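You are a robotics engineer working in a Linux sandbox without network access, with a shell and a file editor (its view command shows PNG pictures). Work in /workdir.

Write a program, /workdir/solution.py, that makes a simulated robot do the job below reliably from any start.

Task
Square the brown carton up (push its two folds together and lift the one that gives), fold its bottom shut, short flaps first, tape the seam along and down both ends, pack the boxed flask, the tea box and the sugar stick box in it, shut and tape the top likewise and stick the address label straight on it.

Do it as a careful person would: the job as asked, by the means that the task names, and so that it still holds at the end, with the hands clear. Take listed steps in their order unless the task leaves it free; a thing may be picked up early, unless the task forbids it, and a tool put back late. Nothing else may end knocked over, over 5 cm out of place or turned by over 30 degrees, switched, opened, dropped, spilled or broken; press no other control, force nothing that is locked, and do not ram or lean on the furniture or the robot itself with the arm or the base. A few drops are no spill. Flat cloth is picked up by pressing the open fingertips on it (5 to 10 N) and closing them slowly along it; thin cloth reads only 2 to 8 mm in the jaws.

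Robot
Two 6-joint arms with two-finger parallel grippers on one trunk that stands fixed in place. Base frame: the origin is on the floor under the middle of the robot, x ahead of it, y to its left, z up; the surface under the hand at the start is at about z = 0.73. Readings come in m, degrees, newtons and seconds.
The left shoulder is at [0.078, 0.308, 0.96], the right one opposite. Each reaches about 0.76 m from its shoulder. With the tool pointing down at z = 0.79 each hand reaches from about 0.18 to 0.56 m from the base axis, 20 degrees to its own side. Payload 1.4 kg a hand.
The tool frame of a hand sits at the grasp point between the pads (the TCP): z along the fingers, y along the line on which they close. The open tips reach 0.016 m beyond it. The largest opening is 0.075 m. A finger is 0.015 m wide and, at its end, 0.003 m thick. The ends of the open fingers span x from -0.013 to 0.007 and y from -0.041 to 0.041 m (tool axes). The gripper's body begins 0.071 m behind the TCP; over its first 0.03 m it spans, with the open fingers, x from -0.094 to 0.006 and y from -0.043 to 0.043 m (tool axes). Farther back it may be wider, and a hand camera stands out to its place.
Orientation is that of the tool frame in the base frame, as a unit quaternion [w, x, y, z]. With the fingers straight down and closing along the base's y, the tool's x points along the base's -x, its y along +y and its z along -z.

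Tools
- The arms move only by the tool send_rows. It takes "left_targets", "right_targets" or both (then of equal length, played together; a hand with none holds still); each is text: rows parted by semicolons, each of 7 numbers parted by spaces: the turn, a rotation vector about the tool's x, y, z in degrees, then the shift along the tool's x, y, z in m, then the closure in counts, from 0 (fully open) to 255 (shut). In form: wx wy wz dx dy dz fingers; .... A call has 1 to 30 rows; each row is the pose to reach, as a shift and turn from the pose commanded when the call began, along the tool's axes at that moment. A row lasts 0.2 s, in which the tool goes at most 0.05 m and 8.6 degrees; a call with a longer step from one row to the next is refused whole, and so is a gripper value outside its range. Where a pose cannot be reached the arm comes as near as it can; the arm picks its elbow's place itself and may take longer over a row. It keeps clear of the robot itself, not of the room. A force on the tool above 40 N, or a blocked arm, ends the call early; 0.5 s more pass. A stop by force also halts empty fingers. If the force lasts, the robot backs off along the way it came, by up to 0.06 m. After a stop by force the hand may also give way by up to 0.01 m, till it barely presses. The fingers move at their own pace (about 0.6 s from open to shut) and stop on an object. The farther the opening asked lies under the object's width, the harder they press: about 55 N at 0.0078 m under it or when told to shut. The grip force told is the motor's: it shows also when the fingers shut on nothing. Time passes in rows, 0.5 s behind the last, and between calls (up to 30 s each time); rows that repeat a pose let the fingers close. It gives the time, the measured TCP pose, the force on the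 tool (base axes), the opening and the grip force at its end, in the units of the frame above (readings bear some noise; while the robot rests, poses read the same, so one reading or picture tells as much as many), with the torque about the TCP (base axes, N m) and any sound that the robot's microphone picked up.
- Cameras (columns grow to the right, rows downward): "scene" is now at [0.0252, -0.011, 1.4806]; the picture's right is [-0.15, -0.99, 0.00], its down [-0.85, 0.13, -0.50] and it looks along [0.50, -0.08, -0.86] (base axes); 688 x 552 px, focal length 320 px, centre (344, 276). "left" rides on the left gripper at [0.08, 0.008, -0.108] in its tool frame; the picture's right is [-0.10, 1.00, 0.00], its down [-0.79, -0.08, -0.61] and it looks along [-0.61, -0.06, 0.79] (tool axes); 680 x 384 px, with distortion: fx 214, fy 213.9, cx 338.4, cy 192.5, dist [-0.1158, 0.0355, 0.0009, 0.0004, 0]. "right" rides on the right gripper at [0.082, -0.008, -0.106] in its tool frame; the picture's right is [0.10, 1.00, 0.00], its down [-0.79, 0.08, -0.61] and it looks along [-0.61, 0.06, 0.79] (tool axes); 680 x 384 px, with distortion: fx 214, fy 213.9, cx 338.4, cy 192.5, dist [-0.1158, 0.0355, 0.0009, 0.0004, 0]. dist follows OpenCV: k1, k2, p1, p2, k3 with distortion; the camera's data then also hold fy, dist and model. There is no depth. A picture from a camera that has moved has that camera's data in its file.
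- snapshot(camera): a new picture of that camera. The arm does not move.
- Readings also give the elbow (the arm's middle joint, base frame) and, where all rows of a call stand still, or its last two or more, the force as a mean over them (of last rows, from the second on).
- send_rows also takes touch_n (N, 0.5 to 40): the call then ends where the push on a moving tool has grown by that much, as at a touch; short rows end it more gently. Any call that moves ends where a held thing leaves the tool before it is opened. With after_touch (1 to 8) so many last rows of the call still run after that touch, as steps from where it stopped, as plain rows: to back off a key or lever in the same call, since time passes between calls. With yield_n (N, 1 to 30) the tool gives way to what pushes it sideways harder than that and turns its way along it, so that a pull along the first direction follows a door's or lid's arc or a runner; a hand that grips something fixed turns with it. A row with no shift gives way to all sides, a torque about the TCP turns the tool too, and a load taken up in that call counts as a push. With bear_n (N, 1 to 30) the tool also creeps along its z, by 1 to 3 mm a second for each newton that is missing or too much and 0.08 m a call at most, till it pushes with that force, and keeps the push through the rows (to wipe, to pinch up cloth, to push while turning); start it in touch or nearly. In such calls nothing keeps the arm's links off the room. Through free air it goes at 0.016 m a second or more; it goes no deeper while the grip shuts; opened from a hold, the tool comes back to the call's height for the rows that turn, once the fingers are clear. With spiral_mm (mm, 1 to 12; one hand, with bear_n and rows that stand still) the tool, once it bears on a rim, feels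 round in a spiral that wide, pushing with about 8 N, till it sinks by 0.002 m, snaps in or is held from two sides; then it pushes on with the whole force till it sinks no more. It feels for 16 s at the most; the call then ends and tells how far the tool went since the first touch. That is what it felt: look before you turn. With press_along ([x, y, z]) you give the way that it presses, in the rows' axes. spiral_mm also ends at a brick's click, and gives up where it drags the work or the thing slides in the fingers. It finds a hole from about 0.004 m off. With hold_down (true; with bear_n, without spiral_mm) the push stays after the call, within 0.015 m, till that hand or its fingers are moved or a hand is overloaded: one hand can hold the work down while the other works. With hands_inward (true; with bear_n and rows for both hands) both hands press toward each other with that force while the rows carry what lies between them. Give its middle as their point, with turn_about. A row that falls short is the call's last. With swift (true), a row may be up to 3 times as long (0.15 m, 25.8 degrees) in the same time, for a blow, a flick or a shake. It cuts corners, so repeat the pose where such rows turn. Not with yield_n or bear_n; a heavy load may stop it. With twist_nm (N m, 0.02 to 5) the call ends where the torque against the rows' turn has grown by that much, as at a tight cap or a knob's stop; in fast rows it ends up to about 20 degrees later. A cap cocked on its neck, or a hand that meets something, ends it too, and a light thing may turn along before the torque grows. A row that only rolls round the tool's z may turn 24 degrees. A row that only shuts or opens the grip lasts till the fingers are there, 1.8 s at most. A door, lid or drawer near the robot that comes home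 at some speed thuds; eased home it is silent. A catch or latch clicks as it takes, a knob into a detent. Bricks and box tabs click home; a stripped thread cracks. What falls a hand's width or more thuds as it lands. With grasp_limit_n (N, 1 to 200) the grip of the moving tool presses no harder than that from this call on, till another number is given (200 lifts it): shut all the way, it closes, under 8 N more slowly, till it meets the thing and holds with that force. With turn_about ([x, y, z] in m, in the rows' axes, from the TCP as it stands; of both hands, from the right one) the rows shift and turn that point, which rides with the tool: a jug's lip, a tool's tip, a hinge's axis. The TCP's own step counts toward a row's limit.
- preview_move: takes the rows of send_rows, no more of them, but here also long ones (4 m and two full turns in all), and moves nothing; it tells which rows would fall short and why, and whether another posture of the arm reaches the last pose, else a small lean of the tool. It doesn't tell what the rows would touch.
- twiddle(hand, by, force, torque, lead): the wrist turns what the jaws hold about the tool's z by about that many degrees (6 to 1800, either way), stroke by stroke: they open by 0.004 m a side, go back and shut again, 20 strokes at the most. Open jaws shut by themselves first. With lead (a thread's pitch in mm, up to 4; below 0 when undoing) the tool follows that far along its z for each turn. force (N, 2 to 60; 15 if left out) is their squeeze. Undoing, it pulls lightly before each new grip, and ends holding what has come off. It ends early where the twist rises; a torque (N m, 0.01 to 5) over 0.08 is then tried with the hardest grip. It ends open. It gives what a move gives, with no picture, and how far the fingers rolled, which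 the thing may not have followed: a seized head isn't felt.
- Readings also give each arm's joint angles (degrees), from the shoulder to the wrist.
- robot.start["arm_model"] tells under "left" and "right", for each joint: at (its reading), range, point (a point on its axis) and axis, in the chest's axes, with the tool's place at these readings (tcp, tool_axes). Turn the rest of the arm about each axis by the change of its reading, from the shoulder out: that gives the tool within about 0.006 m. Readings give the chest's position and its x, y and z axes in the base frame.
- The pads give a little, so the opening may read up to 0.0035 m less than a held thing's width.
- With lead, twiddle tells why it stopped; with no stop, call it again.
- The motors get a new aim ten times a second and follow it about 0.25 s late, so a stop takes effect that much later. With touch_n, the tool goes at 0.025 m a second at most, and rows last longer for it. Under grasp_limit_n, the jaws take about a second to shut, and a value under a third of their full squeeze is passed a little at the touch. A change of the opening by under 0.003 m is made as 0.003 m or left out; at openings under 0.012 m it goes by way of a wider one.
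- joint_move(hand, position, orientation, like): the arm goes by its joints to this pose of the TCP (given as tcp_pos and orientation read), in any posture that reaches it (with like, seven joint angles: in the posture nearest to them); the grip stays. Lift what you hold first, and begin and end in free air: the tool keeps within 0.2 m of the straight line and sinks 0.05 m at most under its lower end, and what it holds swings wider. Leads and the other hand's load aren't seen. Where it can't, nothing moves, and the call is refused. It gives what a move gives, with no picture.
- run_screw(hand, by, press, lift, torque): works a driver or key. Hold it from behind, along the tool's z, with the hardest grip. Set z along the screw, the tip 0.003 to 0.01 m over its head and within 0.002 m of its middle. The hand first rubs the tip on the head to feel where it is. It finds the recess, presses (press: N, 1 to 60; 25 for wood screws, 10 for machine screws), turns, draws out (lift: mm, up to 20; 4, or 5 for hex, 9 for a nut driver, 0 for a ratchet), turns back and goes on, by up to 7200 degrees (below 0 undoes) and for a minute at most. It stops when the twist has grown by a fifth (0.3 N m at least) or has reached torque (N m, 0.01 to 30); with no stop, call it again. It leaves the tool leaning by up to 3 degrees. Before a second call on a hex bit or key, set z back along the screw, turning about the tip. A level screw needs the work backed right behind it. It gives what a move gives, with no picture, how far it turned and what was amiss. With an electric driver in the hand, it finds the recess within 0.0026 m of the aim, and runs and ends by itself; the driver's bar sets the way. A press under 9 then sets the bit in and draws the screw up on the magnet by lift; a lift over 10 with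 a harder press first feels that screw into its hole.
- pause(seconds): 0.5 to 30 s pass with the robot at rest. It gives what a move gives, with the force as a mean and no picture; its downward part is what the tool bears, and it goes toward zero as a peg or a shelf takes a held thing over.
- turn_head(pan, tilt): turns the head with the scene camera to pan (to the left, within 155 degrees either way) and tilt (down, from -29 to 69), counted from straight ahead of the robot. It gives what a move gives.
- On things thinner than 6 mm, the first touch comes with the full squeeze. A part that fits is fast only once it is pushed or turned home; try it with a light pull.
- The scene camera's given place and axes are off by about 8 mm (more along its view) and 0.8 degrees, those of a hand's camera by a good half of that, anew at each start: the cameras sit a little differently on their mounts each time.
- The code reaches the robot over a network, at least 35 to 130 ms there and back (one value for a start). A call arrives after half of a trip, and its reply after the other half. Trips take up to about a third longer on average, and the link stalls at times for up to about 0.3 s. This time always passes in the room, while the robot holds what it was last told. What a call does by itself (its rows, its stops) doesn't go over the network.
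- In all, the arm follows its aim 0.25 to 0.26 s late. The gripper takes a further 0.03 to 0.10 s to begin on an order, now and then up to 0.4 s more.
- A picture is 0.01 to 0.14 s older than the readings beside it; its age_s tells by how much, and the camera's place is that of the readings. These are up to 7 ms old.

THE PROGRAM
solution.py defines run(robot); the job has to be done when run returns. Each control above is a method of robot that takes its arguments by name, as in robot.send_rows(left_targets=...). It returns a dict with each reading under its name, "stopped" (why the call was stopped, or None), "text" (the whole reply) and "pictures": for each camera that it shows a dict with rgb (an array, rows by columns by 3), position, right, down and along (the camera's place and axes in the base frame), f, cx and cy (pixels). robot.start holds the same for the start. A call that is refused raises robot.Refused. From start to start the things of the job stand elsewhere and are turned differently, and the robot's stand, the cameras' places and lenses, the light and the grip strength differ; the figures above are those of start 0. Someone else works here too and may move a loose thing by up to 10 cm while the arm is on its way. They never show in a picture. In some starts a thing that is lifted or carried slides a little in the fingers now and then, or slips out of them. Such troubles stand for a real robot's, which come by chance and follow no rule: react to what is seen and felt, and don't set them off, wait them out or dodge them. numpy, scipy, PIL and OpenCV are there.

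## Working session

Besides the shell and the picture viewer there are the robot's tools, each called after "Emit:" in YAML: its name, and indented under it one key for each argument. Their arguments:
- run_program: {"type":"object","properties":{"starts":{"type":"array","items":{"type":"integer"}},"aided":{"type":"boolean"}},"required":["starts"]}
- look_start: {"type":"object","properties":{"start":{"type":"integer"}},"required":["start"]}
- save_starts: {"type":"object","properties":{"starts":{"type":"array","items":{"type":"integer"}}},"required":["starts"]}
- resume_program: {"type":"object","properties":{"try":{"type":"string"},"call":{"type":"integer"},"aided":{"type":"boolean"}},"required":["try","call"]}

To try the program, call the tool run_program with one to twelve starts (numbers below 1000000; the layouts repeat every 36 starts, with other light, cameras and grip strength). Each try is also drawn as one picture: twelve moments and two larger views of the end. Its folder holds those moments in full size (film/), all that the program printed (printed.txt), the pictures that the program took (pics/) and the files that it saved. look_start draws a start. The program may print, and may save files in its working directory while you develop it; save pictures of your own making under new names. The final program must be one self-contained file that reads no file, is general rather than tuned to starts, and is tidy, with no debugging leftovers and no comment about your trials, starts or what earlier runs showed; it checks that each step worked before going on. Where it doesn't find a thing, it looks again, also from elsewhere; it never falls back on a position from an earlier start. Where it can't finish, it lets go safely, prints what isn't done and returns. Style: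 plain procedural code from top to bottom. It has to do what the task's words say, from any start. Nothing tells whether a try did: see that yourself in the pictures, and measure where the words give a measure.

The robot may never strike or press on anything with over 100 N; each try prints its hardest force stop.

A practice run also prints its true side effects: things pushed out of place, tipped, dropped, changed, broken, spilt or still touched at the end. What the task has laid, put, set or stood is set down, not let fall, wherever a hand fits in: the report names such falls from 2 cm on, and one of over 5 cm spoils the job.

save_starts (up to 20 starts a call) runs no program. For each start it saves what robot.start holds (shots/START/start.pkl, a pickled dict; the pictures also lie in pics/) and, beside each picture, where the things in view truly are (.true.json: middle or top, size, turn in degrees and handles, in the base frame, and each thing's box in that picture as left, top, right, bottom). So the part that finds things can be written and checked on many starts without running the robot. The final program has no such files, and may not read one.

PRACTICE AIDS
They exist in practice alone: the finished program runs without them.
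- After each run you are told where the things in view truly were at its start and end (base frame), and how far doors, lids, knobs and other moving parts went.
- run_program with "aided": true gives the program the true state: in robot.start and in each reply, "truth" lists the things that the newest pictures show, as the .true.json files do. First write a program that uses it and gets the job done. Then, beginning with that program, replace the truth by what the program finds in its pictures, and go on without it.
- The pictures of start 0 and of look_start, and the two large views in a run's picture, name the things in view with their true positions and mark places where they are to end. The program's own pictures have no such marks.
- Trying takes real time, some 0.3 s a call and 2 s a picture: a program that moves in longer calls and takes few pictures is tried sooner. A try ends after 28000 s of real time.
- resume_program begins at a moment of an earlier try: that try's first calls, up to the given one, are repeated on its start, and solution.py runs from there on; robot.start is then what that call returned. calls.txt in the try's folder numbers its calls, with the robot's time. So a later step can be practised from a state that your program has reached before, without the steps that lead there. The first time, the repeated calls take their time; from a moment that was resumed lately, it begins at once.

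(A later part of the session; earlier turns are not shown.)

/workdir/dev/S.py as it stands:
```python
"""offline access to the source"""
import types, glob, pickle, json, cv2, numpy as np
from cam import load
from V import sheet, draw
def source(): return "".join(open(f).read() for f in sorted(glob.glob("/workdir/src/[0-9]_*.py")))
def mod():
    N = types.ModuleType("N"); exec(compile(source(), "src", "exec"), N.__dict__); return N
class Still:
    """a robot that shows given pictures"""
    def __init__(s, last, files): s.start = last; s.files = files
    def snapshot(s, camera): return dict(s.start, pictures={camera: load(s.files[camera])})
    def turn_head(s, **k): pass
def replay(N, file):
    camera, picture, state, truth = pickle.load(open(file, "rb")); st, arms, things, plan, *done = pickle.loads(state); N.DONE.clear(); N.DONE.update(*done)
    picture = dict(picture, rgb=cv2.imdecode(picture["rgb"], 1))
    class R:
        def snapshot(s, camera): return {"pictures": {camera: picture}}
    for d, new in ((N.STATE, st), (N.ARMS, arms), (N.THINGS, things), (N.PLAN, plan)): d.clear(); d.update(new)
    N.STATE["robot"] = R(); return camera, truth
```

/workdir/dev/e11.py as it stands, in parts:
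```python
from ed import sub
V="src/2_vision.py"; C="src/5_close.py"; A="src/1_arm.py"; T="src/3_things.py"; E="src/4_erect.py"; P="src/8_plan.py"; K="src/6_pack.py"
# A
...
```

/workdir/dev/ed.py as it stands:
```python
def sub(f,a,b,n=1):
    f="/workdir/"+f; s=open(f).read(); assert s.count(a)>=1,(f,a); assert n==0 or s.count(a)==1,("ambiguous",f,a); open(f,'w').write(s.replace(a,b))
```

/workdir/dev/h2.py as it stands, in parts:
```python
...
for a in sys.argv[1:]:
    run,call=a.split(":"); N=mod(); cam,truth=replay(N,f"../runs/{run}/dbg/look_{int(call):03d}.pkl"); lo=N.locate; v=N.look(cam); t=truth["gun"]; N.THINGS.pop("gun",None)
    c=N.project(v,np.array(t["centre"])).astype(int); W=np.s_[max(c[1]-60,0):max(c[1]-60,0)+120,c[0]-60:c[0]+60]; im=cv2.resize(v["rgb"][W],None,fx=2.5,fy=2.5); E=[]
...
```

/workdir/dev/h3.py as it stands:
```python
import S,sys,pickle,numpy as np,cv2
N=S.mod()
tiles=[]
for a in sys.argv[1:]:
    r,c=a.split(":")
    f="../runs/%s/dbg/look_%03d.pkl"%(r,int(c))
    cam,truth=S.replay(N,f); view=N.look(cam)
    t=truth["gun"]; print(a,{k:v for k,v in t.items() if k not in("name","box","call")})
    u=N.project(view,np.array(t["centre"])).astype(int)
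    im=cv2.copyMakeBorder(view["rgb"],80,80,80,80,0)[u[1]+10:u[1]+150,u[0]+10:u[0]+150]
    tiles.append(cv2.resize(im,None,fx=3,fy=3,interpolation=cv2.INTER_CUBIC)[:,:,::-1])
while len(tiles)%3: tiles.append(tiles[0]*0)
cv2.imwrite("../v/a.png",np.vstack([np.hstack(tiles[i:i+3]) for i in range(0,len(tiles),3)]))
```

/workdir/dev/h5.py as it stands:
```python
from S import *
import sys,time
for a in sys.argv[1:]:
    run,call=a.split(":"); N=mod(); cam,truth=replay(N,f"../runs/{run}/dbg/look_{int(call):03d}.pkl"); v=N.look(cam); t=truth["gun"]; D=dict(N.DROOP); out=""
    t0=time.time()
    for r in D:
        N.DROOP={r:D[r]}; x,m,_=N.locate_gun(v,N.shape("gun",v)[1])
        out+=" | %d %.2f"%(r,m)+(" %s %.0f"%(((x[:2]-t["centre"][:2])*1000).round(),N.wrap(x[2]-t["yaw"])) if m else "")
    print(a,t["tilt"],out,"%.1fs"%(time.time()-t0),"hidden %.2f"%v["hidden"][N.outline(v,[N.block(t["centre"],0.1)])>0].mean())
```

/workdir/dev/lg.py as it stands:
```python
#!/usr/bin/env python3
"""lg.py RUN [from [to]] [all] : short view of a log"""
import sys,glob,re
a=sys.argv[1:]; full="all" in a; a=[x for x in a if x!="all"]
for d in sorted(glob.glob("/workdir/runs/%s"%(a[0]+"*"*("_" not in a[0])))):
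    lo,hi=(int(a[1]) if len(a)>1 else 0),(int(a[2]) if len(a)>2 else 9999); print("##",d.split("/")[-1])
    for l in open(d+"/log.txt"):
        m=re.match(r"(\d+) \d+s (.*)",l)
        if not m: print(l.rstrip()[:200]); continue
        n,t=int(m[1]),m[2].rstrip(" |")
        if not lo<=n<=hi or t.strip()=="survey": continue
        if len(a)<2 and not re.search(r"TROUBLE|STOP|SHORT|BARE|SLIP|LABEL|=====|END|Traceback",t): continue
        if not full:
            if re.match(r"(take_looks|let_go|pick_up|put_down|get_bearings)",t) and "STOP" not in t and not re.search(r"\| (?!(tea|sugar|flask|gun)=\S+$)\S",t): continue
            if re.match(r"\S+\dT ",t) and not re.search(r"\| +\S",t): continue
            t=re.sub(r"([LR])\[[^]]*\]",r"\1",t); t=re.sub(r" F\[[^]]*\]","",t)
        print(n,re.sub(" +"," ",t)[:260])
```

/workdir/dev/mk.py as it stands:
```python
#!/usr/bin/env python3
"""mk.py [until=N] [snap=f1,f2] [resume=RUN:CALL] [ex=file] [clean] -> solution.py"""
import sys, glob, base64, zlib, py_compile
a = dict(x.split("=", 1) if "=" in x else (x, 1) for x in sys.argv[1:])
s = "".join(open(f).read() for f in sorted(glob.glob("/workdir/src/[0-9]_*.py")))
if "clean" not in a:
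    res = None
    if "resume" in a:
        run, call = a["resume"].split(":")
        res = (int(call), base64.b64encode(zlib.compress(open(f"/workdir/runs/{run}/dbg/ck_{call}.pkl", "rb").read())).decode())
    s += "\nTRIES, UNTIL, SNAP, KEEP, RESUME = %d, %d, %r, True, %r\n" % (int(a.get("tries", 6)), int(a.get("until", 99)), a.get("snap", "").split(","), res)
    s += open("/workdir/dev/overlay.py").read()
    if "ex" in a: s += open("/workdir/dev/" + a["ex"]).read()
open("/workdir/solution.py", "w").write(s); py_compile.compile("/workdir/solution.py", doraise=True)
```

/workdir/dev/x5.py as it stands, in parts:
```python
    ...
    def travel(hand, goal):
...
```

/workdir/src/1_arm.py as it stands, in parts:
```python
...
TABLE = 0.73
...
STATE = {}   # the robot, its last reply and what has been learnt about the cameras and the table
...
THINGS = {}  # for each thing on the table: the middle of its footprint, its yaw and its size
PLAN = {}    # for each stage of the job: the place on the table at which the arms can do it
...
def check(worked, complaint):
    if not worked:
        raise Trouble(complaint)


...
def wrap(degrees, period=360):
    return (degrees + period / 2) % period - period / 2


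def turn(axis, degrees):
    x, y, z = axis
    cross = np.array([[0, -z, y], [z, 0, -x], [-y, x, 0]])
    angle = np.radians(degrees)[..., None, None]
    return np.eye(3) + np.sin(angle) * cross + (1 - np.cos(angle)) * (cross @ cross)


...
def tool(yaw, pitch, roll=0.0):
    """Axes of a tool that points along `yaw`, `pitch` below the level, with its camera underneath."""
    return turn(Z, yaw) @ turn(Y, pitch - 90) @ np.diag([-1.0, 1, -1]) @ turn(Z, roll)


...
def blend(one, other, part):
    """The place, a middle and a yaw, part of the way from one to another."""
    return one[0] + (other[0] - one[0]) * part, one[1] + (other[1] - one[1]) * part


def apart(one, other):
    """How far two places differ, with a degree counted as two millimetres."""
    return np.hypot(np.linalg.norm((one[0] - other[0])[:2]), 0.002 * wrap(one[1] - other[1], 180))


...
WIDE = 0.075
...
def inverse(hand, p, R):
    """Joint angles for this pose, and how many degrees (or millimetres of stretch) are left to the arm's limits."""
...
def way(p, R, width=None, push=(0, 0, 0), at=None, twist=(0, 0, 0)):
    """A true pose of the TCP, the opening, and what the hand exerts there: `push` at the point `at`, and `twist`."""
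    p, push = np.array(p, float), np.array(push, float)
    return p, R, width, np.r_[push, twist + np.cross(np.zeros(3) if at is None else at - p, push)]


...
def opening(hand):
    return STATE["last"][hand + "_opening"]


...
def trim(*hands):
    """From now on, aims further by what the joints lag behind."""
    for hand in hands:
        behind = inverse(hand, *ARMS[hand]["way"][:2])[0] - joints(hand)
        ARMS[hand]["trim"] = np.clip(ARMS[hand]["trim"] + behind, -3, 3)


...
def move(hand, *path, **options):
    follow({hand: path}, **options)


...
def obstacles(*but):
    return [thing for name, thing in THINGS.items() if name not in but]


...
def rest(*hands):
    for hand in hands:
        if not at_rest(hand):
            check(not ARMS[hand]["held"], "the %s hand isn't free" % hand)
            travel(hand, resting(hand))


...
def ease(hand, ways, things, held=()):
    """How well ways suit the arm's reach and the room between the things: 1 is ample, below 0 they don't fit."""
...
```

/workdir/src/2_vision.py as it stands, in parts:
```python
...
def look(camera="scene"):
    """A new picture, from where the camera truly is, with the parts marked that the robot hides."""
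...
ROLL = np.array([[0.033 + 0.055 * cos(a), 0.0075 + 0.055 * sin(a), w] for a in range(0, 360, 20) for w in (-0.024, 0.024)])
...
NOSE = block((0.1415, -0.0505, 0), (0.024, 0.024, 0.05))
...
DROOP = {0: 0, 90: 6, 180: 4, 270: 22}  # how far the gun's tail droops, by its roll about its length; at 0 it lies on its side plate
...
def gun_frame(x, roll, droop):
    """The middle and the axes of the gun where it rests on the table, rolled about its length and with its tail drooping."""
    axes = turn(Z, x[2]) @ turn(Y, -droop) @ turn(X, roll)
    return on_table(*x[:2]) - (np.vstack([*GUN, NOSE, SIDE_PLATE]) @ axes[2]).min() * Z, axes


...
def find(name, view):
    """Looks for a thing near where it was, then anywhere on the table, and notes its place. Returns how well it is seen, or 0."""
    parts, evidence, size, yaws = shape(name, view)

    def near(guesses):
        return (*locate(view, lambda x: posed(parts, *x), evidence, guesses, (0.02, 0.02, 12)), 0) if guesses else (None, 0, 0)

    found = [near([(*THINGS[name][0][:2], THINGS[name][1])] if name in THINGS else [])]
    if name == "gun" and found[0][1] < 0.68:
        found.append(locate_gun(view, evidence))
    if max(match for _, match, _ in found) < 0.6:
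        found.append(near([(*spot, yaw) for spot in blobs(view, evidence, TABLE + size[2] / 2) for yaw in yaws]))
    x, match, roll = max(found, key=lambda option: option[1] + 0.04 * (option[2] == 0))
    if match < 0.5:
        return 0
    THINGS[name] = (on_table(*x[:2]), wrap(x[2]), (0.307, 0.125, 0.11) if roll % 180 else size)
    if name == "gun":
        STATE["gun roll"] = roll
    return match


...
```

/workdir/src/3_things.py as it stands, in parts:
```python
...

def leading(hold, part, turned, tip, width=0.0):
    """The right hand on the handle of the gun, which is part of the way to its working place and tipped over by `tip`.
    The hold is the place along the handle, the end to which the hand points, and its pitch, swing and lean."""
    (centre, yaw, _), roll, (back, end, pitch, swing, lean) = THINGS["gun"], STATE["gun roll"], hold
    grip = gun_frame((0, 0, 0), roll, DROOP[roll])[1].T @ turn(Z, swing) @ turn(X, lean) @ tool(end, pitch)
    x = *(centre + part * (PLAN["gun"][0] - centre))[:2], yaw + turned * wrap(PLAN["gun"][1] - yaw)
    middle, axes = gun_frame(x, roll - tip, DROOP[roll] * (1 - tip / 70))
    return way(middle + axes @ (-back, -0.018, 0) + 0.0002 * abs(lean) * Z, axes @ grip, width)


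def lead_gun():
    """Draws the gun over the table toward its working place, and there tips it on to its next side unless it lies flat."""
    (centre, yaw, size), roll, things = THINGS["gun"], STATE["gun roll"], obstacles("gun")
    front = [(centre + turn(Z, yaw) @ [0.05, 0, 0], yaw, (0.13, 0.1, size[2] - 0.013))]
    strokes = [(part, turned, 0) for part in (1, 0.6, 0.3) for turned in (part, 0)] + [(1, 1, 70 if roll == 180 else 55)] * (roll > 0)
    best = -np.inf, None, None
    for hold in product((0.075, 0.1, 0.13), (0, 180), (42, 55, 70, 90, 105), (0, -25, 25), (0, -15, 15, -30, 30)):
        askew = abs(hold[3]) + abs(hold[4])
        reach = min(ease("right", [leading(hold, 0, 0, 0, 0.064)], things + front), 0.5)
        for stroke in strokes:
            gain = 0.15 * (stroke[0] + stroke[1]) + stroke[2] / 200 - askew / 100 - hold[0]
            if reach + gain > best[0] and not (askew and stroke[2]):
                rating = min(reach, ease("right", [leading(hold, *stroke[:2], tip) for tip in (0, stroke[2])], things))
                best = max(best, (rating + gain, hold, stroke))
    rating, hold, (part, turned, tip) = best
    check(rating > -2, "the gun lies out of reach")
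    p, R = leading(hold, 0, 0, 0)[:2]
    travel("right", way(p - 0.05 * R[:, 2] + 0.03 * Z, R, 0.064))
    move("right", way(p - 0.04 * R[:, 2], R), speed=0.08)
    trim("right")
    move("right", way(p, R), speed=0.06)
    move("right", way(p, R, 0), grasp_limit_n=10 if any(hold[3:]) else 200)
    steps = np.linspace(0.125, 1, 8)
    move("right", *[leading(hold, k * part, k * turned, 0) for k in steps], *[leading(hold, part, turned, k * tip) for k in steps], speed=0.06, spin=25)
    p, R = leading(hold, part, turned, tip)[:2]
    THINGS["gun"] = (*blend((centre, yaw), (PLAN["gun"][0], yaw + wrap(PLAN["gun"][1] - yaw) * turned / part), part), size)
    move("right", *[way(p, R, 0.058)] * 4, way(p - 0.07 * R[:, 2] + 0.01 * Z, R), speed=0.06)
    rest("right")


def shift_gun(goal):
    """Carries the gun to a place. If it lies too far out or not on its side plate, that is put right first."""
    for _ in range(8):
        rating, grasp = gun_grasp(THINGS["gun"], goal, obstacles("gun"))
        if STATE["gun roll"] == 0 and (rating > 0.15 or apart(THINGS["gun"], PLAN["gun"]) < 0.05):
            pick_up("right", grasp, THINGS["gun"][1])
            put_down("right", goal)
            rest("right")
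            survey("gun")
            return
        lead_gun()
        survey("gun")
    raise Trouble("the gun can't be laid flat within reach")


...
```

```bash
cd /workdir; for s in 1 3 6; do echo "## $s"; grep -E "drill|TROUBLE|STOP|Traceback|END|survey.*gun|SHORT" runs/106_start$s/log.txt | sed -n '2,$p' | cut -c1-210; done
```

```text
## 1
119 237s ===== drill 0 real 233s
135 260s   survey  [gun 0.80 [422,-501] 68 err [-4,5] 3] 
146 273s TROUBLE FORCED 7 25 
148 278s ===== drill 1 real 273s
149 278s   survey  [gun 0.81 [583,-486] 105] 
165 302s   survey  [gun 0.82 [450,-508] 56 err [-4,4] 2] 
180 323s   survey  [gun 0.80 [421,-501] 67 err [-5,4] 2] 
191 337s TROUBLE FORCED 12 25 
193 342s ===== drill 2 real 335s
194 342s   survey  [gun 0.75 [673,-491] 151] 
210 372s   survey  [gun 0.69 [696,-479] 156] 
210 372s TROUBLE lead_gun:1111 the gun lies out of reach
211 372s TROUBLE drill the gun lies out of reach
212 372s TROUBLE lead_gun:1111 the gun lies out of reach
213 372s TROUBLE drill the gun lies out of reach
214 372s TROUBLE lead_gun:1111 the gun lies out of reach
215 372s TROUBLE drill the gun lies out of reach
215 372s END real 372s
## 3
154 290s ===== drill 0 real 274s
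170 311s   survey  [gun 0.79 [420,-502] 67 err [-6,6] 2] 
181 324s TROUBLE FORCED 7 26 
183 328s ===== drill 1 real 311s
184 328s   survey  [gun 0.77 [563,-513] 137 err [-10,3] 2] 
200 350s   survey  [gun 0.81 [397,-445] 47 err [-3,5] 1] 
215 370s   survey  [gun 0.79 [421,-501] 68 err [-6,5] 3] 
226 384s TROUBLE FORCED 13 27 
228 389s ===== drill 2 real 381s
229 389s   survey  [gun 0.60 [655,-492] 166] 
245 418s   survey  [gun 0.79 [464,-499] 148 err [-10,1] 2] 
261 439s   survey  [gun 0.73 [393,-452] 70 err [2,0] 1] 
276 459s   survey  [gun 0.77 [483,-524] 69 err [5,0] -1] 
291 479s   survey  [gun 0.77 [482,-529] 61 err [4,-2] -0] 
306 499s   survey  [gun 0.75 [471,-522] 64 err [4,-1] -0] 
336 539s   survey  [gun 0.76 [465,-520] 65 err [3,0] -0] 
351 559s   survey  [gun 0.72 [494,-530] 66 err [5,-1] -0] 
351 559s TROUBLE drill the gun can't be laid flat within reach
367 580s   survey  [gun 0.77 [471,-522] 68 err [3,0] -0] 
397 620s   survey  [gun 0.77 [478,-527] 64 err [3,0] -1] 
412 640s   survey  [gun 0.76 [486,-524] 63 err [5,0] -2] 
427 660s   survey  [gun 0.76 [491,-531] 62 err [5,-1] -1] 
442 681s   survey  [gun 0.76 [463,-518] 66 err [4,-1] -0] 
457 702s   survey  [gun 0.75 [473,-523] 64 err [5,-2] -1] 
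472 722s   survey  [gun 0.76 [467,-519] 68 err [3,0] 0] 
472 722s TROUBLE drill the gun can't be laid flat within reach
488 743s   survey  [gun 0.76 [498,-526] 66 err [4,0] 0] 
503 763s   survey  [gun 0.77 [502,-540] 62 err [4,-1] -1] 
518 784s   survey  [gun 0.75 [491,-532] 54 err [5,-2] -1] 
533 804s   survey  [gun 0.75 [470,-519] 64 err [5,-1] -1] 
548 825s   survey  [gun 0.76 [471,-518] 69 err [5,0] -1] 
563 845s   survey  [gun 0.74 [466,-519] 65 err [4,0] -0] 
578 865s   survey  [gun 0.75 [468,-518] 60 err [5,-2] -1] 
593 885s   survey  [gun 0.77 [468,-517] 68 err [4,0] -0] 
593 885s TROUBLE drill the gun can't be laid flat within reach
593 885s END real 985s
## 6
105 184s ===== drill 0 real 172s
121 207s   survey  [gun 0.82 [468,-439] 63 err [-8,9] 2] 
136 227s   survey  [gun 0.81 [457,-440] 68 err [-10,8] 3] 
147 240s TROUBLE FORCED 10 34 
149 246s ===== drill 1 real 235s
150 246s   survey  [gun 0.76 [414,-505] -7 err [-7,4] -9] 
157 252s lead_gun:1117 |R[334,-497,773] e[0,0,0] r0 F[0,0,2] o16.6 | gun=[426,-516,771,5,91]  STOP stopped in row 1 (right hand): the force on the tool passed its limit at 40 N (the readings are from after the 
158 252s TROUBLE drill stopped in row 1 (right hand): the force on the tool passed its limit at 40 N (the readings are from after the stop); the commanded pose is now the measured one
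162 258s   survey  [gun 0.71 [438,-521] -16 err [11,-4] -23] 
166 263s   survey  [gun 0.77 [425,-511] -6 err [-5,4] -9] 
166 263s TROUBLE pick_up:1019 the gun was moved
167 263s TROUBLE drill the gun was moved
178 278s lead_gun:1119 |R[376,-495,782] e[0,0,0] r0 F[-2,0,4] o33.8 | gun=[436,-447,782,55,113]  STOP stopped in row 13 (right hand): the force on the tool passed its limit at 49 N (the readings are from after 
179 278s TROUBLE drill stopped in row 13 (right hand): the force on the tool passed its limit at 49 N (the readings are from after the stop); the commanded pose is now the measured one
182 284s END real 276s
```

```bash
cd /workdir; python3 dev/lg.py 106_start3 226 292 all | grep -v "T |" | cut -c1-170 | head -50; python3 dev/lg.py 106_start6 147 182 all | cut -c1-170
```

```text
## 106_start3
226 TROUBLE FORCED 13 27
227 let_go:1073 |R[522,-512,990] e[0,0,-6] r1 F[3,-2,1] o74.8
228 ===== drill 2 real 381s
229  survey [gun 0.60 [655,-492] 166]
232 lead_gun:1114 |R[712,-500,822] e[10,-3,23] r3 F[-4,1,2] o63.8
234 lead_gun:1116 |R[733,-511,807] e[4,-1,35] r6 F[-4,2,7] o63.7 | pen=[897,-828,805,91,96]
236 lead_gun:1117 |R[729,-510,794] e[0,0,22] r5 F[0,0,5] o0.0
239 lead_gun:1119 |R[394,-561,771] e[6,8,-2] r10 F[4,0,6] o0.0 | gun=[467,-502,761,128,176]
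241 lead_gun:1122 |R[395,-512,815] e[-25,14,-13] r24 F[-6,1,1] o30.6 | gun=[474,-500,757,146,176]
245  survey [gun 0.79 [464,-499] 148 err [-10,1] 2]
248 lead_gun:1114 |R[506,-548,793] e[1,-1,5] r0 F[6,-3,0] o64.6
250 lead_gun:1116 |R[516,-553,748] e[-1,2,-3] r0 F[-4,1,2] o64.6 | pen=[874,-815,805,29,83]
252 lead_gun:1117 |R[517,-554,748] e[0,1,-3] r0 F[-1,1,1] o21.8
255 lead_gun:1119 |R[387,-570,749] e[15,-10,-1] r4 F[2,-1,0] o21.8 | gun=[441,-508,758,67,175]
257 lead_gun:1122 |R[372,-536,809] e[-10,2,-17] r3 F[0,-1,-5] o21.8 | gun=[424,-479,814,66,177]
261  survey [gun 0.73 [393,-452] 70 err [2,0] 1]
264 lead_gun:1114 |R[347,-527,791] e[0,-1,2] r1 F[1,-2,1] o64.0
266 lead_gun:1116 |R[350,-516,750] e[0,0,-1] r0 F[-1,0,2] o64.0
268 lead_gun:1117 |R[350,-513,750] e[-1,3,0] r1 F[0,-1,2] o21.8 | gun=[396,-456,757,70,176]
270 lead_gun:1119 |R[382,-558,769] e[-1,7,-12] r4 F[1,0,0] o21.8 | gun=[422,-498,787,64,113]
272 lead_gun:1122 |R[321,-550,808] e[3,0,-6] r1 F[0,2,0] o0.0 | gun=[478,-523,757,70,175]
276  survey [gun 0.77 [483,-524] 69 err [5,0] -1]
279 lead_gun:1114 |R[437,-598,790] e[2,-1,1] r1 F[6,-6,-1] o64.0
281 lead_gun:1116 |R[437,-587,751] e[-2,0,1] r0 F[-2,0,1] o64.0
283 lead_gun:1117 |R[436,-584,750] e[-4,2,0] r1 F[-2,2,1] o21.8 | gun=[485,-527,757,69,176]
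285 lead_gun:1119 |R[380,-556,770] e[-2,9,-10] r4 F[0,-1,-1] o21.8 | gun=[421,-496,788,64,113]
287 lead_gun:1122 |R[320,-547,813] e[1,3,-1] r1 F[2,-1,-3] o0.0 | gun=[478,-527,757,61,175]
291  survey [gun 0.77 [482,-529] 61 err [4,-2] -0]
## 106_start6
147 TROUBLE FORCED 10 34
148 let_go:1073 |R[549,-449,1151] e[1,2,2] r0 F[4,-2,2] o74.9
149 stand_back:2210T |R[203,-563,1019] e[3,-3,-1] r0 F[3,-4,1] o74.9
149 ===== drill 1 real 235s
150  survey [gun 0.76 [414,-505] -7 err [-7,4] -9]
151 lead_gun:1113T |R[309,-493,844] e[0,-1,3] r1 F[-2,2,2] o64.1
153 lead_gun:1114 |R[315,-494,803] e[0,-2,1] r1 F[0,1,2] o64.1
155 lead_gun:1116 |R[335,-495,770] e[-3,0,0] r1 F[-3,2,4] o63.7
157 lead_gun:1117 |R[334,-497,773] e[0,0,0] r0 F[0,0,2] o16.6 | gun=[426,-516,771,5,91] STOP stopped in row 1 (right hand): the force on the tool passed its limit at 40 N
158 TROUBLE drill stopped in row 1 (right hand): the force on the tool passed its limit at 40 N (the readings are from after the stop); the commanded pose is now the meas
159 let_go:1073 |R[303,-493,840] e[2,-1,-3] r1 F[3,-1,-1] o31.7
161 stand_back:2210T |R[201,-558,1017] e[1,2,-3] r1 F[0,0,-1] o74.9
162  survey [gun 0.71 [438,-521] -16 err [11,-4] -23]
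163 pick_up:1013T |R[383,-526,821] e[0,-2,5] r1 F[-3,1,4] o74.9 | gun=[430,-515,772,3,90]
164  find [gun 0.72 [416,-519] -3 err [-14,-4] -6]
165 pick_up:1017T |R[201,-559,1018] e[1,1,-2] r0 F[0,0,-1] o74.9
166  survey [gun 0.77 [425,-511] -6 err [-5,4] -9]
166 TROUBLE pick_up:1019 the gun was moved
167 TROUBLE drill the gun was moved
169 lead_gun:1113T |R[320,-501,843] e[0,-1,2] r1 F[0,-2,2] o64.1
171 lead_gun:1114 |R[326,-500,804] e[0,0,2] r0 F[0,-1,2] o64.1
173 lead_gun:1116 |R[345,-500,769] e[-3,3,0] r0 F[-1,0,0] o64.1
175 lead_gun:1117 |R[345,-501,769] e[-3,1,0] r1 F[-2,1,1] o33.8 | gun=[430,-511,772,-5,89]
178 lead_gun:1119 |R[376,-495,782] e[0,0,0] r0 F[-2,0,4] o33.8 | gun=[436,-447,782,55,113] STOP stopped in row 13 (right hand): the force on the tool passed its limit at 
179 TROUBLE drill stopped in row 13 (right hand): the force on the tool passed its limit at 49 N (the readings are from after the stop); the commanded pose is now the mea
180 let_go:1073 |R[342,-503,847] e[2,-1,-3] r2 F[1,0,-2] o49.0 | gun=[446,-460,777,37,90]
182 stand_back:2210T |R[202,-559,1020] e[2,1,0] r0 F[1,-1,1] o74.9
182 END real 276s
```

```bash
cd /workdir/dev; export OMP_NUM_THREADS=1 OPENBLAS_NUM_THREADS=1; rm -f ../v/a.png; python3 h5.py 106_start6:150 106_start6:162 106_start6:166 106_start3:245; python3 h3.py 106_start6:150 106_start6:162 106_start3:245 | cut -c1-200; python3 lg.py 106_start1 186 211 all | cut -c1-150
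```

```text
106_start6:150 90  | 0 0.68 [16. -6.] -21 | 90 0.58 [-5. -6.] -12 | 180 0.51 [ 49. -39.] -11 | 270 0.76 [-7.  4.] -9 0.8s hidden 0.00
106_start6:162 90  | 0 0.71 [ 9. -4.] -23 | 90 0.59 [-4. -6.] -13 | 180 0.53 [ 36. -32.] -12 | 270 0.77 [-6.  4.] -10 0.8s hidden 0.00
106_start6:166 90  | 0 0.68 [17. -6.] -21 | 90 0.67 [-3. -1.] -9 | 180 0.52 [ 19. -29.] -11 | 270 0.77 [-5.  4.] -9 0.8s hidden 0.00
106_start3:245 176  | 0 0.34 [-13.  15.] -18 | 90 0.44 [-23.  30.] -17 | 180 0.79 [-10.   1.] 2 | 270 0.40 [-8. 25.] -16 0.5s hidden 0.00
106_start6:150 {'centre': [0.421, -0.509, 0.771], 'size': [0.307, 0.125, 0.058], 'yaw': 2.0, 'tilt': 90, 'foot_top_z': [0.633, 0.909], 'handles': [[0.334, -0.512, 0.733]]}
106_start6:162 {'centre': [0.427, -0.517, 0.771], 'size': [0.307, 0.125, 0.058], 'yaw': 7.0, 'tilt': 90, 'foot_top_z': [0.633, 0.909], 'handles': [[0.34, -0.528, 0.733]]}
106_start3:245 {'centre': [0.474, -0.5, 0.757], 'size': [0.307, 0.125, 0.058], 'yaw': 146.0, 'tilt': 176, 'foot_top_z': [0.717, 0.798], 'handles': [[0.542, -0.566, 0.751]]}
## 106_start1
186 pick_up:1025 |R[418,-555,755] e[0,1,-1] r1 F[-2,1,0] o21.8
187 pick_up:1031 |R[418,-553,822] e[0,3,-9] r1 F[-3,3,-5] o21.8 | gun=[427,-505,825,68,0]
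188  find
188  find
188  find
189 cut:2540 |R[576,-486,916] e[2,3,-1] r1 F[7,-5,-3] o21.8 | gun=[544,-469,880,126,51] pencil=[871,-734,819,-29,83] pen=[874,-765,805,29,83]
190 cut:2541 |R[573,-491,913] e[-1,-1,-4] r1 F[-1,0,-1] o59.7 | gun=[679,-497,779,151,90]
191 TROUBLE FORCED 12 25
192 let_go:1073 |R[537,-500,974] e[0,2,-5] r1 F[3,-1,0] o74.9
193 stand_back:2210T |R[202,-562,1020] e[2,-2,0] r0 F[1,-1,0] o74.9
193 ===== drill 2 real 335s
194  survey [gun 0.75 [673,-491] 151]
195 lead_gun:1113T |R[698,-528,838] e[0,-3,4] r1 F[5,-4,-1] o64.0 | pencil=[926,-766,819,150,96] pen=[897,-778,805,91,96]
197 lead_gun:1114 |R[705,-526,800] e[-2,0,1] r0 F[-2,1,0] o64.0
199 lead_gun:1116 |R[740,-534,826] e[1,-5,51] r7 F[-1,-2,4] o64.0 | gun=[694,-497,779,151,90]
201 lead_gun:1117 |R[734,-531,795] e[-5,-2,19] r4 F[5,-3,2] o0.0 | gun=[704,-485,779,157,90]
204 lead_gun:1119 |R[394,-570,773] e[6,-1,-3] r1 F[1,0,0] o0.0
206 lead_gun:1122 |R[392,-512,823] e[4,0,-3] r0 F[-2,0,-1] o12.9
208 lead_gun:1123T |R[200,-559,1017] e[0,1,-3] r0 F[1,0,-1] o74.9
210  survey [gun 0.69 [696,-479] 156]
210 TROUBLE lead_gun:1111 the gun lies out of reach
211 TROUBLE drill the gun lies out of reach
```

View /workdir/v/a.png

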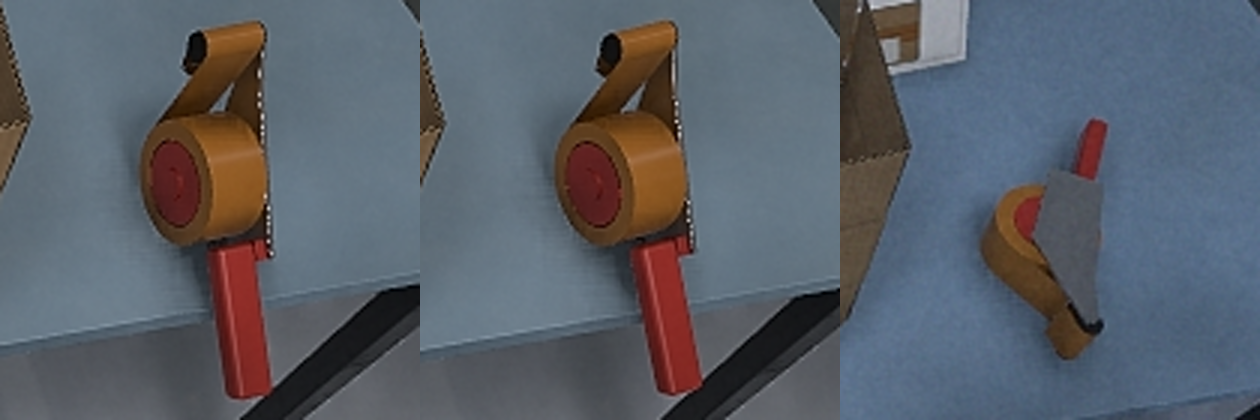

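```bash
cd /workdir/dev; export OMP_NUM_THREADS=1 OPENBLAS_NUM_THREADS=1; python3 - <<'E'
from ed import sub
f="src/3_things.py"
s=open("../"+f).read()
a=s.index("def leading("); b=s.index("def shift_gun(")
s=s[:a]+'''def leading(hold, part, turned, tip, width=0.0):
    """The right hand on the gun, which is part of the way to its working place and tipped over by `tip`, with its tail raised.
    The hold is a spot on the gun, the end to which the hand points, and the hand's pitch, swing and lean."""
    (centre, yaw, _), roll, (spot, end, pitch, swing, lean) = THINGS["gun"], STATE["gun roll"], hold
    grip = gun_frame((0, 0, 0), roll, DROOP[roll])[1].T @ turn(Z, swing) @ turn(X, lean) @ tool(end, pitch)
    x = *(centre + part * (PLAN["gun"][0] - centre))[:2], yaw + turned * wrap(PLAN["gun"][1] - yaw)
    middle, axes = gun_frame(x, roll - tip, np.interp(tip, (0, 60, 95), (DROOP[roll], 0, -10)))
    return way(middle + axes @ spot + 0.0003 * abs(lean) * Z, axes @ grip, width, min(tip / 30, 2) * Z)


def best_stroke():
    """The hold on the gun's handle or roller, and the stroke, that gain most. The hand may be askew, to reach further."""
    (centre, yaw, _), roll, things = THINGS["gun"], STATE["gun roll"], obstacles("gun")
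    middle, axes = gun_frame((0, 0, 0), roll, DROOP[roll])
    parts = [middle - TABLE * Z + part @ axes.T for part in (ROLL, NOSE)]
    bulk = [(centre + turn(Z, yaw) @ (part.mean(0) * (1, 1, 0)), yaw, np.r_[np.ptp(part, axis=0)[:2], part[:, 2].max()] - 0.015) for part in parts]
    strokes = [(part, turned, 0) for part in (1, 0.6, 0.3) for turned in (part, 0)] + [(1, 1, 95 if roll == 180 else 55)] * (roll > 0)
    spots = [(x, -0.018, 0) for x in (-0.075, -0.1, -0.13)] + [(0.1415, -0.0505, 0)]
    best = -np.inf, None, None
    for hold in product(spots, (0, 180), (42, 55, 70, 90, 105), (0, -25, 25), (0, -15, 15, -30, 30)):
        roller = hold[0][0] > 0
        askew = abs(hold[3]) + abs(hold[4]) + 30 * roller
        reach = min(ease("right", [leading(hold, 0, 0, 0, WIDE)], things + bulk[:2 - roller]), 0.5)
        for part, turned, tip in strokes:
            gain = 0.15 * (part + turned) + tip / 200 - askew / 100 - abs(hold[0][0])
            if reach + gain > best[0] and not (askew and tip or roller and turned):
                rating = min(reach, ease("right", [leading(hold, part, turned, 0), leading(hold, part, turned, tip)], things))
                best = max(best, (rating + gain, hold, (part, turned, tip)))
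    check(best[0] > -2, "the gun lies out of reach")
    return best[1:]


def lead_gun():
    """Draws the gun over the table toward its working place, and there tips it on to its next side unless it lies flat."""
    hold, (part, turned, tip) = best_stroke()
    (p, R), steps = leading(hold, 0, 0, 0)[:2], np.linspace(0.125, 1, 8)
    travel("right", way(p - 0.05 * R[:, 2] + 0.03 * Z, R, WIDE))
    move("right", way(p - 0.04 * R[:, 2], R), speed=0.08)
    trim("right")
    move("right", way(p, R), speed=0.06)
    move("right", way(p, R, 0), grasp_limit_n=10 if any(hold[3:]) or hold[0][0] > 0 else 200)
    move("right", *[leading(hold, k * part, k * turned, 0) for k in steps], *[leading(hold, part, turned, k * tip) for k in steps], speed=0.06, spin=25)
    (p, R), width = leading(hold, part, turned, tip)[:2], min(opening("right") + 0.03, WIDE)
    THINGS["gun"] = (*blend(THINGS["gun"], PLAN["gun"], part), THINGS["gun"][2])
    move("right", *[way(p, R, width)] * 4, way(p - 0.07 * R[:, 2] + 0.01 * Z, R, width), speed=0.06)
    rest("right")


'''+s[b:]
open("../"+f,"w").write(s)
sub("src/2_vision.py",'''    if name == "gun" and found[0][1] < 0.68:''','''    if name == "gun" and found[0][1] < 0.78:''')
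E
cat > h6.py <<'E'
from S import *
import sys,time
for a in sys.argv[1:]:
    run,call=a.split(":"); N=mod(); cam,truth=replay(N,f"../runs/{run}/dbg/look_{int(call):03d}.pkl"); v=N.look(cam); m=N.find("gun",v); t0=time.time()
    ck=N.check; N.check=lambda w,c: w or print(c)
    h,s=N.best_stroke(); print(a,"%.2f"%m,N.STATE["gun roll"],N.THINGS["gun"][0].round(3),round(N.THINGS["gun"][1]),h,s,"ease",[round(N.ease("right",[w],N.obstacles("gun")),1) for w in (N.leading(h,0,0,0),N.leading(h,*s))],N.leading(h,*s)[0].round(3),"%.1fs"%(time.time()-t0))
E
python3 h6.py 106_start1:149 106_start1:194 106_start1:210 106_start3:184 106_start3:229 106_start3:245 106_start3:276 106_start6:150 102_start34:462 105_start13:489 105_start9:468; grep -n "way(.*R1\?)" ../src/*.py | grep -v "R, " | cut -c1-160
```

```text
106_start1:149 0.81 0 [ 0.583 -0.486  0.73 ] 105 ((-0.075, -0.018, 0), 180, 55, 0, -15) (1, 1, 0) ease [1.0, 1.0] [ 0.405 -0.576  0.764] 0.2s
106_start1:194 0.75 270 [ 0.673 -0.491  0.73 ] 151 ((0.1415, -0.0505, 0), 180, 42, 0, 0) (1, 0, 0) ease [1.0, 1.0] [ 0.322 -0.445  0.881] 0.2s
106_start1:210 0.69 270 [ 0.696 -0.479  0.73 ] 156 ((0.1415, -0.0505, 0), 180, 42, 0, 0) (1, 0, 0) ease [1.0, 1.0] [ 0.318 -0.454  0.881] 0.2s
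106_start3:184 0.77 0 [ 0.563 -0.513  0.73 ] 137 ((-0.075, -0.018, 0), 180, 55, 0, 0) (1, 1, 0) ease [np.float64(0.4), 1.0] [ 0.405 -0.576  0.759] 0.2s
106_start3:229 0.60 270 [ 0.655 -0.492  0.73 ] 166 ((0.1415, -0.0505, 0), 180, 42, 0, 0) (1, 0, 0) ease [1.0, np.float64(0.6)] [ 0.311 -0.474  0.881] 0.2s
106_start3:245 0.79 180 [ 0.464 -0.499  0.73 ] 148 ((-0.075, -0.018, 0), 180, 70, 0, 0) (1, 1, 0) ease [1.0, 1.0] [ 0.372 -0.56   0.75 ] 0.3s
106_start3:276 0.77 180 [ 0.483 -0.524  0.73 ] 69 ((-0.075, -0.018, 0), 0, 70, 0, 0) (1, 1, 0) ease [1.0, 1.0] [ 0.372 -0.56   0.75 ] 0.3s
106_start6:150 0.76 270 [ 0.414 -0.505  0.73 ] -7 ((-0.075, -0.018, 0), 0, 55, 0, 0) (1, 1, 55) ease [1.0, 1.0] [ 0.415 -0.502  0.792] 0.3s
102_start34:462 0.84 90 [ 0.524 -0.559  0.73 ] 53 ((-0.075, -0.018, 0), 0, 55, 0, 0) (1, 1, 55) ease [np.float64(0.9), 1.0] [ 0.389 -0.55   0.776] 0.3s
105_start13:489 0.85 180 [ 0.573 -0.646  0.73 ] 132 ((0.1415, -0.0505, 0), 180, 42, 0, 0) (1, 0, 0) ease [1.0, np.float64(0.8)] [ 0.288 -0.429  0.766] 0.2s
105_start9:468 0.85 180 [ 0.34  -0.486  0.73 ] 117 ((-0.075, -0.018, 0), 180, 70, 0, 0) (1, 1, 0) ease [1.0, 1.0] [ 0.372 -0.56   0.75 ] 0.3s
../src/3_things.py:155:    move("right", way(p - 0.04 * R[:, 2], R), speed=0.08)
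../src/3_things.py:157:    move("right", way(p, R), speed=0.06)
../src/4_erect.py:87:    move("right", way(p - 0.05 * heading(flat[1] + 90) + 0.05 * Z, R), speed=0.08)
```

```bash
cd /workdir/dev; export OMP_NUM_THREADS=1 OPENBLAS_NUM_THREADS=1; cat > h7.py <<'E'
from S import *
N=mod(); cam,truth=replay(N,"../runs/106_start3/dbg/look_276.pkl"); v=N.look(cam); N.find("gun",v); g=N.PLAN["gun"]
for dx in (0,0.05,0.1):
  for dyaw in (-20,0,20,40):
    N.PLAN["gun"]=(g[0]+[dx,0,0],g[1]+dyaw); out=[]
    for end,pitch in ((0,42),(0,55),(0,70),(0,90),(180,70),(180,90),(180,105)):
        h=((-0.075,-0.018,0),end,pitch,0,0); out.append(min(N.ease("right",[N.leading(h,1,1,t)],N.obstacles("gun")) for t in (0,95)))
    print(dx,dyaw,np.round(out,1),N.inverse("right",*N.leading(((-0.075,-0.018,0),0,70,0,0),1,1,95)[:2])[0].round())
E
python3 h7.py
```

```text
0 -20 [-2.8 -4.  -4.5 -4.3 -5.2 -4.8 -4. ] [ -37.   78.  144. -134.   81. -101.]
0 0 [-0.5 -2.3 -3.5 -4.2 -4.4 -3.5 -2.4] [ -50.   74.  137. -124.   49.  -99.]
0 20 [-2.3 -1.4 -2.4 -3.5 -3.3 -2.2 -1. ] [ -55.   72.  125. -112.   23.  -96.]
0 40 [-5.4 -5.3 -4.  -2.8 -2.3 -1.3 -1.2] [ -56.   82.   99. -129.    3.  -63.]
0.05 -20 [-2.1 -3.  -3.4 -3.2 -4.1 -3.8 -3.1] [ -31.   74.  137. -122.   87. -101.]
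0.05 0 [ 0.  -1.6 -2.6 -3.1 -3.5 -2.7 -1.7] [ -42.   72.  131. -115.   56. -100.]
0.05 20 [-3.8 -1.  -1.5 -2.6 -2.5 -1.4 -0.4] [ -49.   72.  118. -104.   30.  -98.]
0.05 40 [-9.  -5.2 -2.  -1.9 -1.5 -0.5 -4.9] [ -50.   77.   99. -100.    8.  -87.]
0.1 -20 [-1.3 -2.  -2.3 -2.1 -3.1 -2.8 -2.2] [ -26.   72.  128. -112.   92. -101.]
0.1 0 [-0.3 -1.1 -1.7 -2.1 -2.5 -1.8 -1.2] [ -37.   71.  122. -106.   62. -100.]
0.1 20 [-7.2 -3.9 -1.  -1.6 -1.7 -0.8 -3.8] [-43.  73. 110. -96.  35. -98.]
0.1 40 [-12.8  -8.7  -3.9  -1.2  -0.8  -4.1  -8.7] [-45.  79.  90. -87.  13. -92.]
```

```bash
cd /workdir/dev; export OMP_NUM_THREADS=1 OPENBLAS_NUM_THREADS=1; cat > h7.py <<'E'
from S import *
N=mod(); cam,truth=replay(N,"../runs/106_start3/dbg/look_276.pkl"); v=N.look(cam); N.find("gun",v); g=N.PLAN["gun"]
H=[(e,p) for e in (0,180) for p in (42,55,70,90,105,120)]
for tip,droop in ((84,-5),(84,-12),(95,-12),(95,-20),(110,-25)):
  for dx in (0.03,0.08):
    out=[]
    for yaw in range(-150,181,15):
        best=(-9,)
        for end,pitch in H:
            grip=N.gun_frame((0,0,0),180,4)[1].T@N.tool(end,pitch); W=[]
            for t,d in ((0,4),(tip/2,0),(tip,droop)):
                m,A=N.gun_frame((g[0][0]+dx,g[0][1],yaw),180-t,d); W.append(N.way(m+A@(-0.075,-0.018,0),A@grip,0.05))
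            best=max(best,(N.ease("right",W,N.TRUNK),end,pitch))
        if best[0]>0.1: out.append("%d:%.1f(%d,%d)"%(yaw,*best))
    print(tip,droop,dx,*out)
E
python3 h7.py
```

```text
84 -5 0.03 -45:0.6(0,42) -30:0.6(0,55) -15:1.0(0,55) 0:0.4(0,90) 15:0.4(0,105) 30:0.6(0,120) 60:0.4(180,120) 75:0.5(180,105) 90:0.5(180,90) 105:1.0(180,90) 120:1.0(180,70) 135:1.0(180,70) 150:1.0(180,55) 165:0.7(180,55) 180:0.6(180,42)
84 -5 0.08 -45:0.6(0,42) -30:0.6(0,55) -15:1.0(0,55) 0:1.0(0,70) 15:1.0(0,90) 30:1.0(0,105) 45:0.6(0,120) 60:0.8(180,120) 75:0.4(180,105) 90:0.1(180,90) 105:0.6(180,70) 120:1.0(180,70) 135:1.0(180,70) 150:1.0(180,55) 165:1.0(180,55) 180:0.6(180,42)
84 -12 0.03 -45:0.6(0,42) -30:1.0(0,55) -15:1.0(0,55) 0:1.0(0,70) 15:0.5(0,90) 60:1.0(180,120) 75:1.0(180,105) 90:0.7(180,90) 105:1.0(180,90) 120:0.7(180,70) 135:1.0(180,70) 150:0.6(180,55) 165:0.5(180,55)
84 -12 0.08 -45:0.6(0,42) -30:1.0(0,55) -15:1.0(0,55) 0:1.0(0,70) 15:1.0(0,90) 30:0.3(0,105) 45:0.3(0,42) 60:1.0(180,120) 75:0.4(180,105) 90:0.1(180,90) 105:0.4(180,70) 120:1.0(180,70) 135:1.0(180,70) 150:1.0(180,55) 165:1.0(180,55) 180:0.6(180,42)
95 -12 0.03 -45:0.4(0,42) -30:0.6(0,42) 75:0.4(180,120)
95 -12 0.08 -45:0.4(0,42) -30:0.6(0,42) 60:0.3(0,42) 135:0.1(180,70)
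95 -20 0.03 -45:0.6(0,42) -30:0.6(0,42) -15:0.8(0,55) 60:0.6(180,120) 75:0.4(180,120)
95 -20 0.08 -45:0.6(0,42) -30:0.6(0,42) -15:1.0(0,55) 45:0.2(0,42) 60:1.0(180,120) 75:0.3(180,105)
110 -25 0.03 -45:0.2(0,42) -30:0.1(0,42)
110 -25 0.08 -45:0.2(0,42) -30:0.6(0,42)
```

```bash
cd /workdir/dev; export OMP_NUM_THREADS=1 OPENBLAS_NUM_THREADS=1; python3 - <<'E'
from ed import sub
f="src/3_things.py"
sub(f,'''    """The right hand on the gun, which is part of the way to its working place and tipped over by `tip`, with its tail raised.
''','''    """The right hand on the gun, which is part of the way to its working place, turned, and tipped over with its tail raised.
''')
sub(f,'''    x = *(centre + part * (PLAN["gun"][0] - centre))[:2], yaw + turned * wrap(PLAN["gun"][1] - yaw)
    middle, axes = gun_frame(x, roll - tip, np.interp(tip, (0, 60, 95), (DROOP[roll], 0, -10)))
''','''    x = *(centre + part * (PLAN["gun"][0] + 0.04 * X - centre))[:2], yaw + turned
    middle, axes = gun_frame(x, roll - tip, np.interp(tip, (0, 55, 87), (DROOP[roll], 0, -12)))
''')
sub(f,'''    strokes = [(part, turned, 0) for part in (1, 0.6, 0.3) for turned in (part, 0)] + [(1, 1, 95 if roll == 180 else 55)] * (roll > 0)
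''','''    strokes = [(part, turned, 0) for part in (1, 0.6, 0.3) for turned in (part * wrap(PLAN["gun"][1] - yaw), 0)]
    strokes += [(1, wrap(goal - yaw), 87 if roll == 180 else 55) for goal in (70, 105, 130, 5, -20) if roll and abs(wrap(goal - yaw)) < 90]
''')
sub(f,'''0.15 * (part + turned) + tip / 200''','''0.15 * part + 0.15 * bool(turned) + 0.5 * bool(tip)''')
sub(f,'''apart(THINGS["gun"], PLAN["gun"]) < 0.05):''','''apart(THINGS["gun"], PLAN["gun"]) < 0.07):''')
sub(f,'''(0, 180), (42, 55, 70, 90, 105), (0, -25, 25)''','''(0, 180), (42, 55, 70, 90, 105, 118), (0, -25, 25)''')
E
python3 h6.py 106_start1:194 106_start3:229 106_start3:245 106_start3:276 106_start6:150 102_start34:462 105_start13:489 105_start19:448 105_start9:468 | sed 's/np.float64//g'; ls ../runs/106_start{1,3}/dbg/ck*
```

```text
106_start1:194 0.75 270 [ 0.673 -0.491  0.73 ] 151 ((0.1415, -0.0505, 0), 180, 42, 0, 0) (1, 0, 0) ease [1.0, 1.0] [ 0.362 -0.445  0.881] 0.2s
106_start3:229 0.60 270 [ 0.655 -0.492  0.73 ] 166 ((0.1415, -0.0505, 0), 180, 42, 0, 0) (1, 0, 0) ease [1.0, 1.0] [ 0.351 -0.474  0.881] 0.2s
106_start3:245 0.79 180 [ 0.464 -0.499  0.73 ] 148 ((-0.075, -0.018, 0), 180, 70, 0, 0) (1, (-17.511807990892407), 87) ease [1.0, (0.6)] [ 0.509 -0.56   0.822] 0.3s
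106_start3:276 0.77 180 [ 0.483 -0.524  0.73 ] 69 ((-0.075, -0.018, 0), 180, 70, 0, 0) (1, (61.310397553906085), 87) ease [1.0, (0.6)] [ 0.509 -0.56   0.822] 0.4s
106_start6:150 0.76 270 [ 0.414 -0.505  0.73 ] -7 ((-0.075, -0.018, 0), 0, 55, 0, 0) (1, (77.182495086215), 55) ease [1.0, 1.0] [ 0.46  -0.505  0.795] 0.3s
102_start34:462 0.84 90 [ 0.524 -0.559  0.73 ] 53 ((-0.075, -0.018, 0), 0, 55, 0, 0) (1, (-47.77071697322668), 55) ease [(0.9), 1.0] [ 0.387 -0.501  0.778] 0.3s
105_start13:489 0.85 180 [ 0.573 -0.646  0.73 ] 132 ((0.1415, -0.0505, 0), 180, 42, 0, 0) (1, 0, 0) ease [1.0, 1.0] [ 0.328 -0.429  0.766] 0.2s
105_start19:448 0.86 180 [ 0.531 -0.561  0.73 ] 129 ((-0.075, -0.018, 0), 180, 55, 25, 0) (1, (-64.12417629099127), 0) ease [1.0, 1.0] [ 0.412 -0.56   0.75 ] 0.2s
105_start9:468 0.85 180 [ 0.34  -0.486  0.73 ] 117 ((-0.075, -0.018, 0), 180, 90, 0, 0) (1, (-11.838575137789235), 87) ease [1.0, (0.8)] [ 0.479 -0.575  0.822] 0.3s
../runs/106_start1/dbg/ck_0.pkl
../runs/106_start1/dbg/ck_105.pkl
../runs/106_start1/dbg/ck_119.pkl
../runs/106_start1/dbg/ck_148.pkl
../runs/106_start1/dbg/ck_193.pkl
../runs/106_start1/dbg/ck_30.pkl
../runs/106_start3/dbg/ck_0.pkl
../runs/106_start3/dbg/ck_125.pkl
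../runs/106_start3/dbg/ck_154.pkl
../runs/106_start3/dbg/ck_183.pkl
../runs/106_start3/dbg/ck_228.pkl
../runs/106_start3/dbg/ck_30.pkl
```

```bash
cd /workdir/dev; python3 mk.py tries=3 until=2 ex=x6.py resume=106_start3:228
```

```text
(no output)
```

Emit:
resume_program:
  try: "106_start3"
  call: 228
  aided: true

```text
start 3: the program ran to its end; ended at 603 s after 100 calls; force stops 0; side effects: none; picture: runs/107_start3/film.png
truly, at the start (base frame, m): brown carton middle [0.428, -0.198, 0.732], turned -96.0 degrees; boxed flask middle [0.322, 0.074, 0.757], turned -85.0 degrees; brown carton inside top [0.384, -0.193, 0.818], turned -96.0 degrees; tea box middle [0.37, 0.254, 0.751], turned 131.0 degrees; sugar stick box middle [0.48, 0.046, 0.747], turned 77.0 degrees; address label middle [0.587, 0.097, 0.805], turned -98.0 degrees; brown carton left bottom flap middle [0.342, -0.153, 0.739], turned to 0.0 degrees (shut 90.0, open 0.0); brown carton front bottom flap middle [0.335, -0.187, 0.732], turned to 0.0 degrees (shut 90.0, open 0.0); brown carton left wall middle [0.432, -0.163, 0.739], turned to 2.0 degrees (shut 90.0, open 0.0); brown carton back bottom flap middle [0.316, -0.356, 0.742], turned to 0.0 degrees (shut 90.0, open 0.0); brown carton left top flap middle [0.521, -0.173, 0.739], turned to 0.0 degrees (shut 90.0, open 0.0); brown carton back wall middle [0.409, -0.367, 0.742], turned to 178.0 degrees (shut 90.0, open 0.0); brown carton front top flap middle [0.521, -0.208, 0.732], turned to 0.0 degrees (shut 90.0, open 0.0); brown carton back top flap middle [0.503, -0.377, 0.742], turned to 0.0 degrees (shut 90.0, open 0.0)
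truly, at the end (base frame, m): brown carton middle [0.385, -0.133, 0.866], turned -84.0 degrees; boxed flask middle [0.507, 0.331, 0.757], turned -3.0 degrees; brown carton inside top [0.471, -0.124, 0.911], turned -84.0 degrees; tea box middle [0.323, 0.318, 0.751], turned 131.0 degrees; sugar stick box middle [0.423, 0.201, 0.747], turned -163.0 degrees; address label middle [0.587, 0.097, 0.805], turned -98.0 degrees; red tape gun middle [0.453, -0.505, 0.759], turned 80.0 degrees; brown carton right bottom flap middle [0.484, -0.261, 0.956], turned to -0.0 degrees (shut 90.0, open 0.0); brown carton right wall middle [0.484, -0.261, 0.866], turned to 79.5 degrees (shut 90.0, open 0.0)
truly, parts that move: brown carton left bottom flap turns from 90 (shut) to 0 (open) degrees: 0 at the start, 0 to 0 on the way, 0 at the end; brown carton front bottom flap turns from 90 (shut) to 0 (open) degrees: 0 at the start, 0 to 0 on the way, 0 at the end; brown carton left wall turns from 90 (shut) to 0 (open) degrees: 2 at the start, 2 to 104.6 on the way, 79.5 at the end; brown carton back bottom flap turns from 90 (shut) to 0 (open) degrees: 0 at the start, -6.8 to 10.3 on the way, 1.5 at the end; brown carton left top flap turns from 90 (shut) to 0 (open) degrees: 0 at the start, 0 to 0 on the way, 0 at the end; brown carton back wall turns from 90 (shut) to 0 (open) degrees: 178 at the start, 75.4 to 178 on the way, 100.5 at the end; brown carton front top flap turns from 90 (shut) to 0 (open) degrees: 0 at the start, 0 to 4.8 on the way, 2.1 at the end; brown carton back top flap turns from 90 (shut) to 0 (open) degrees: 0 at the start, 0 to 0 on the way, 0 at the end
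```

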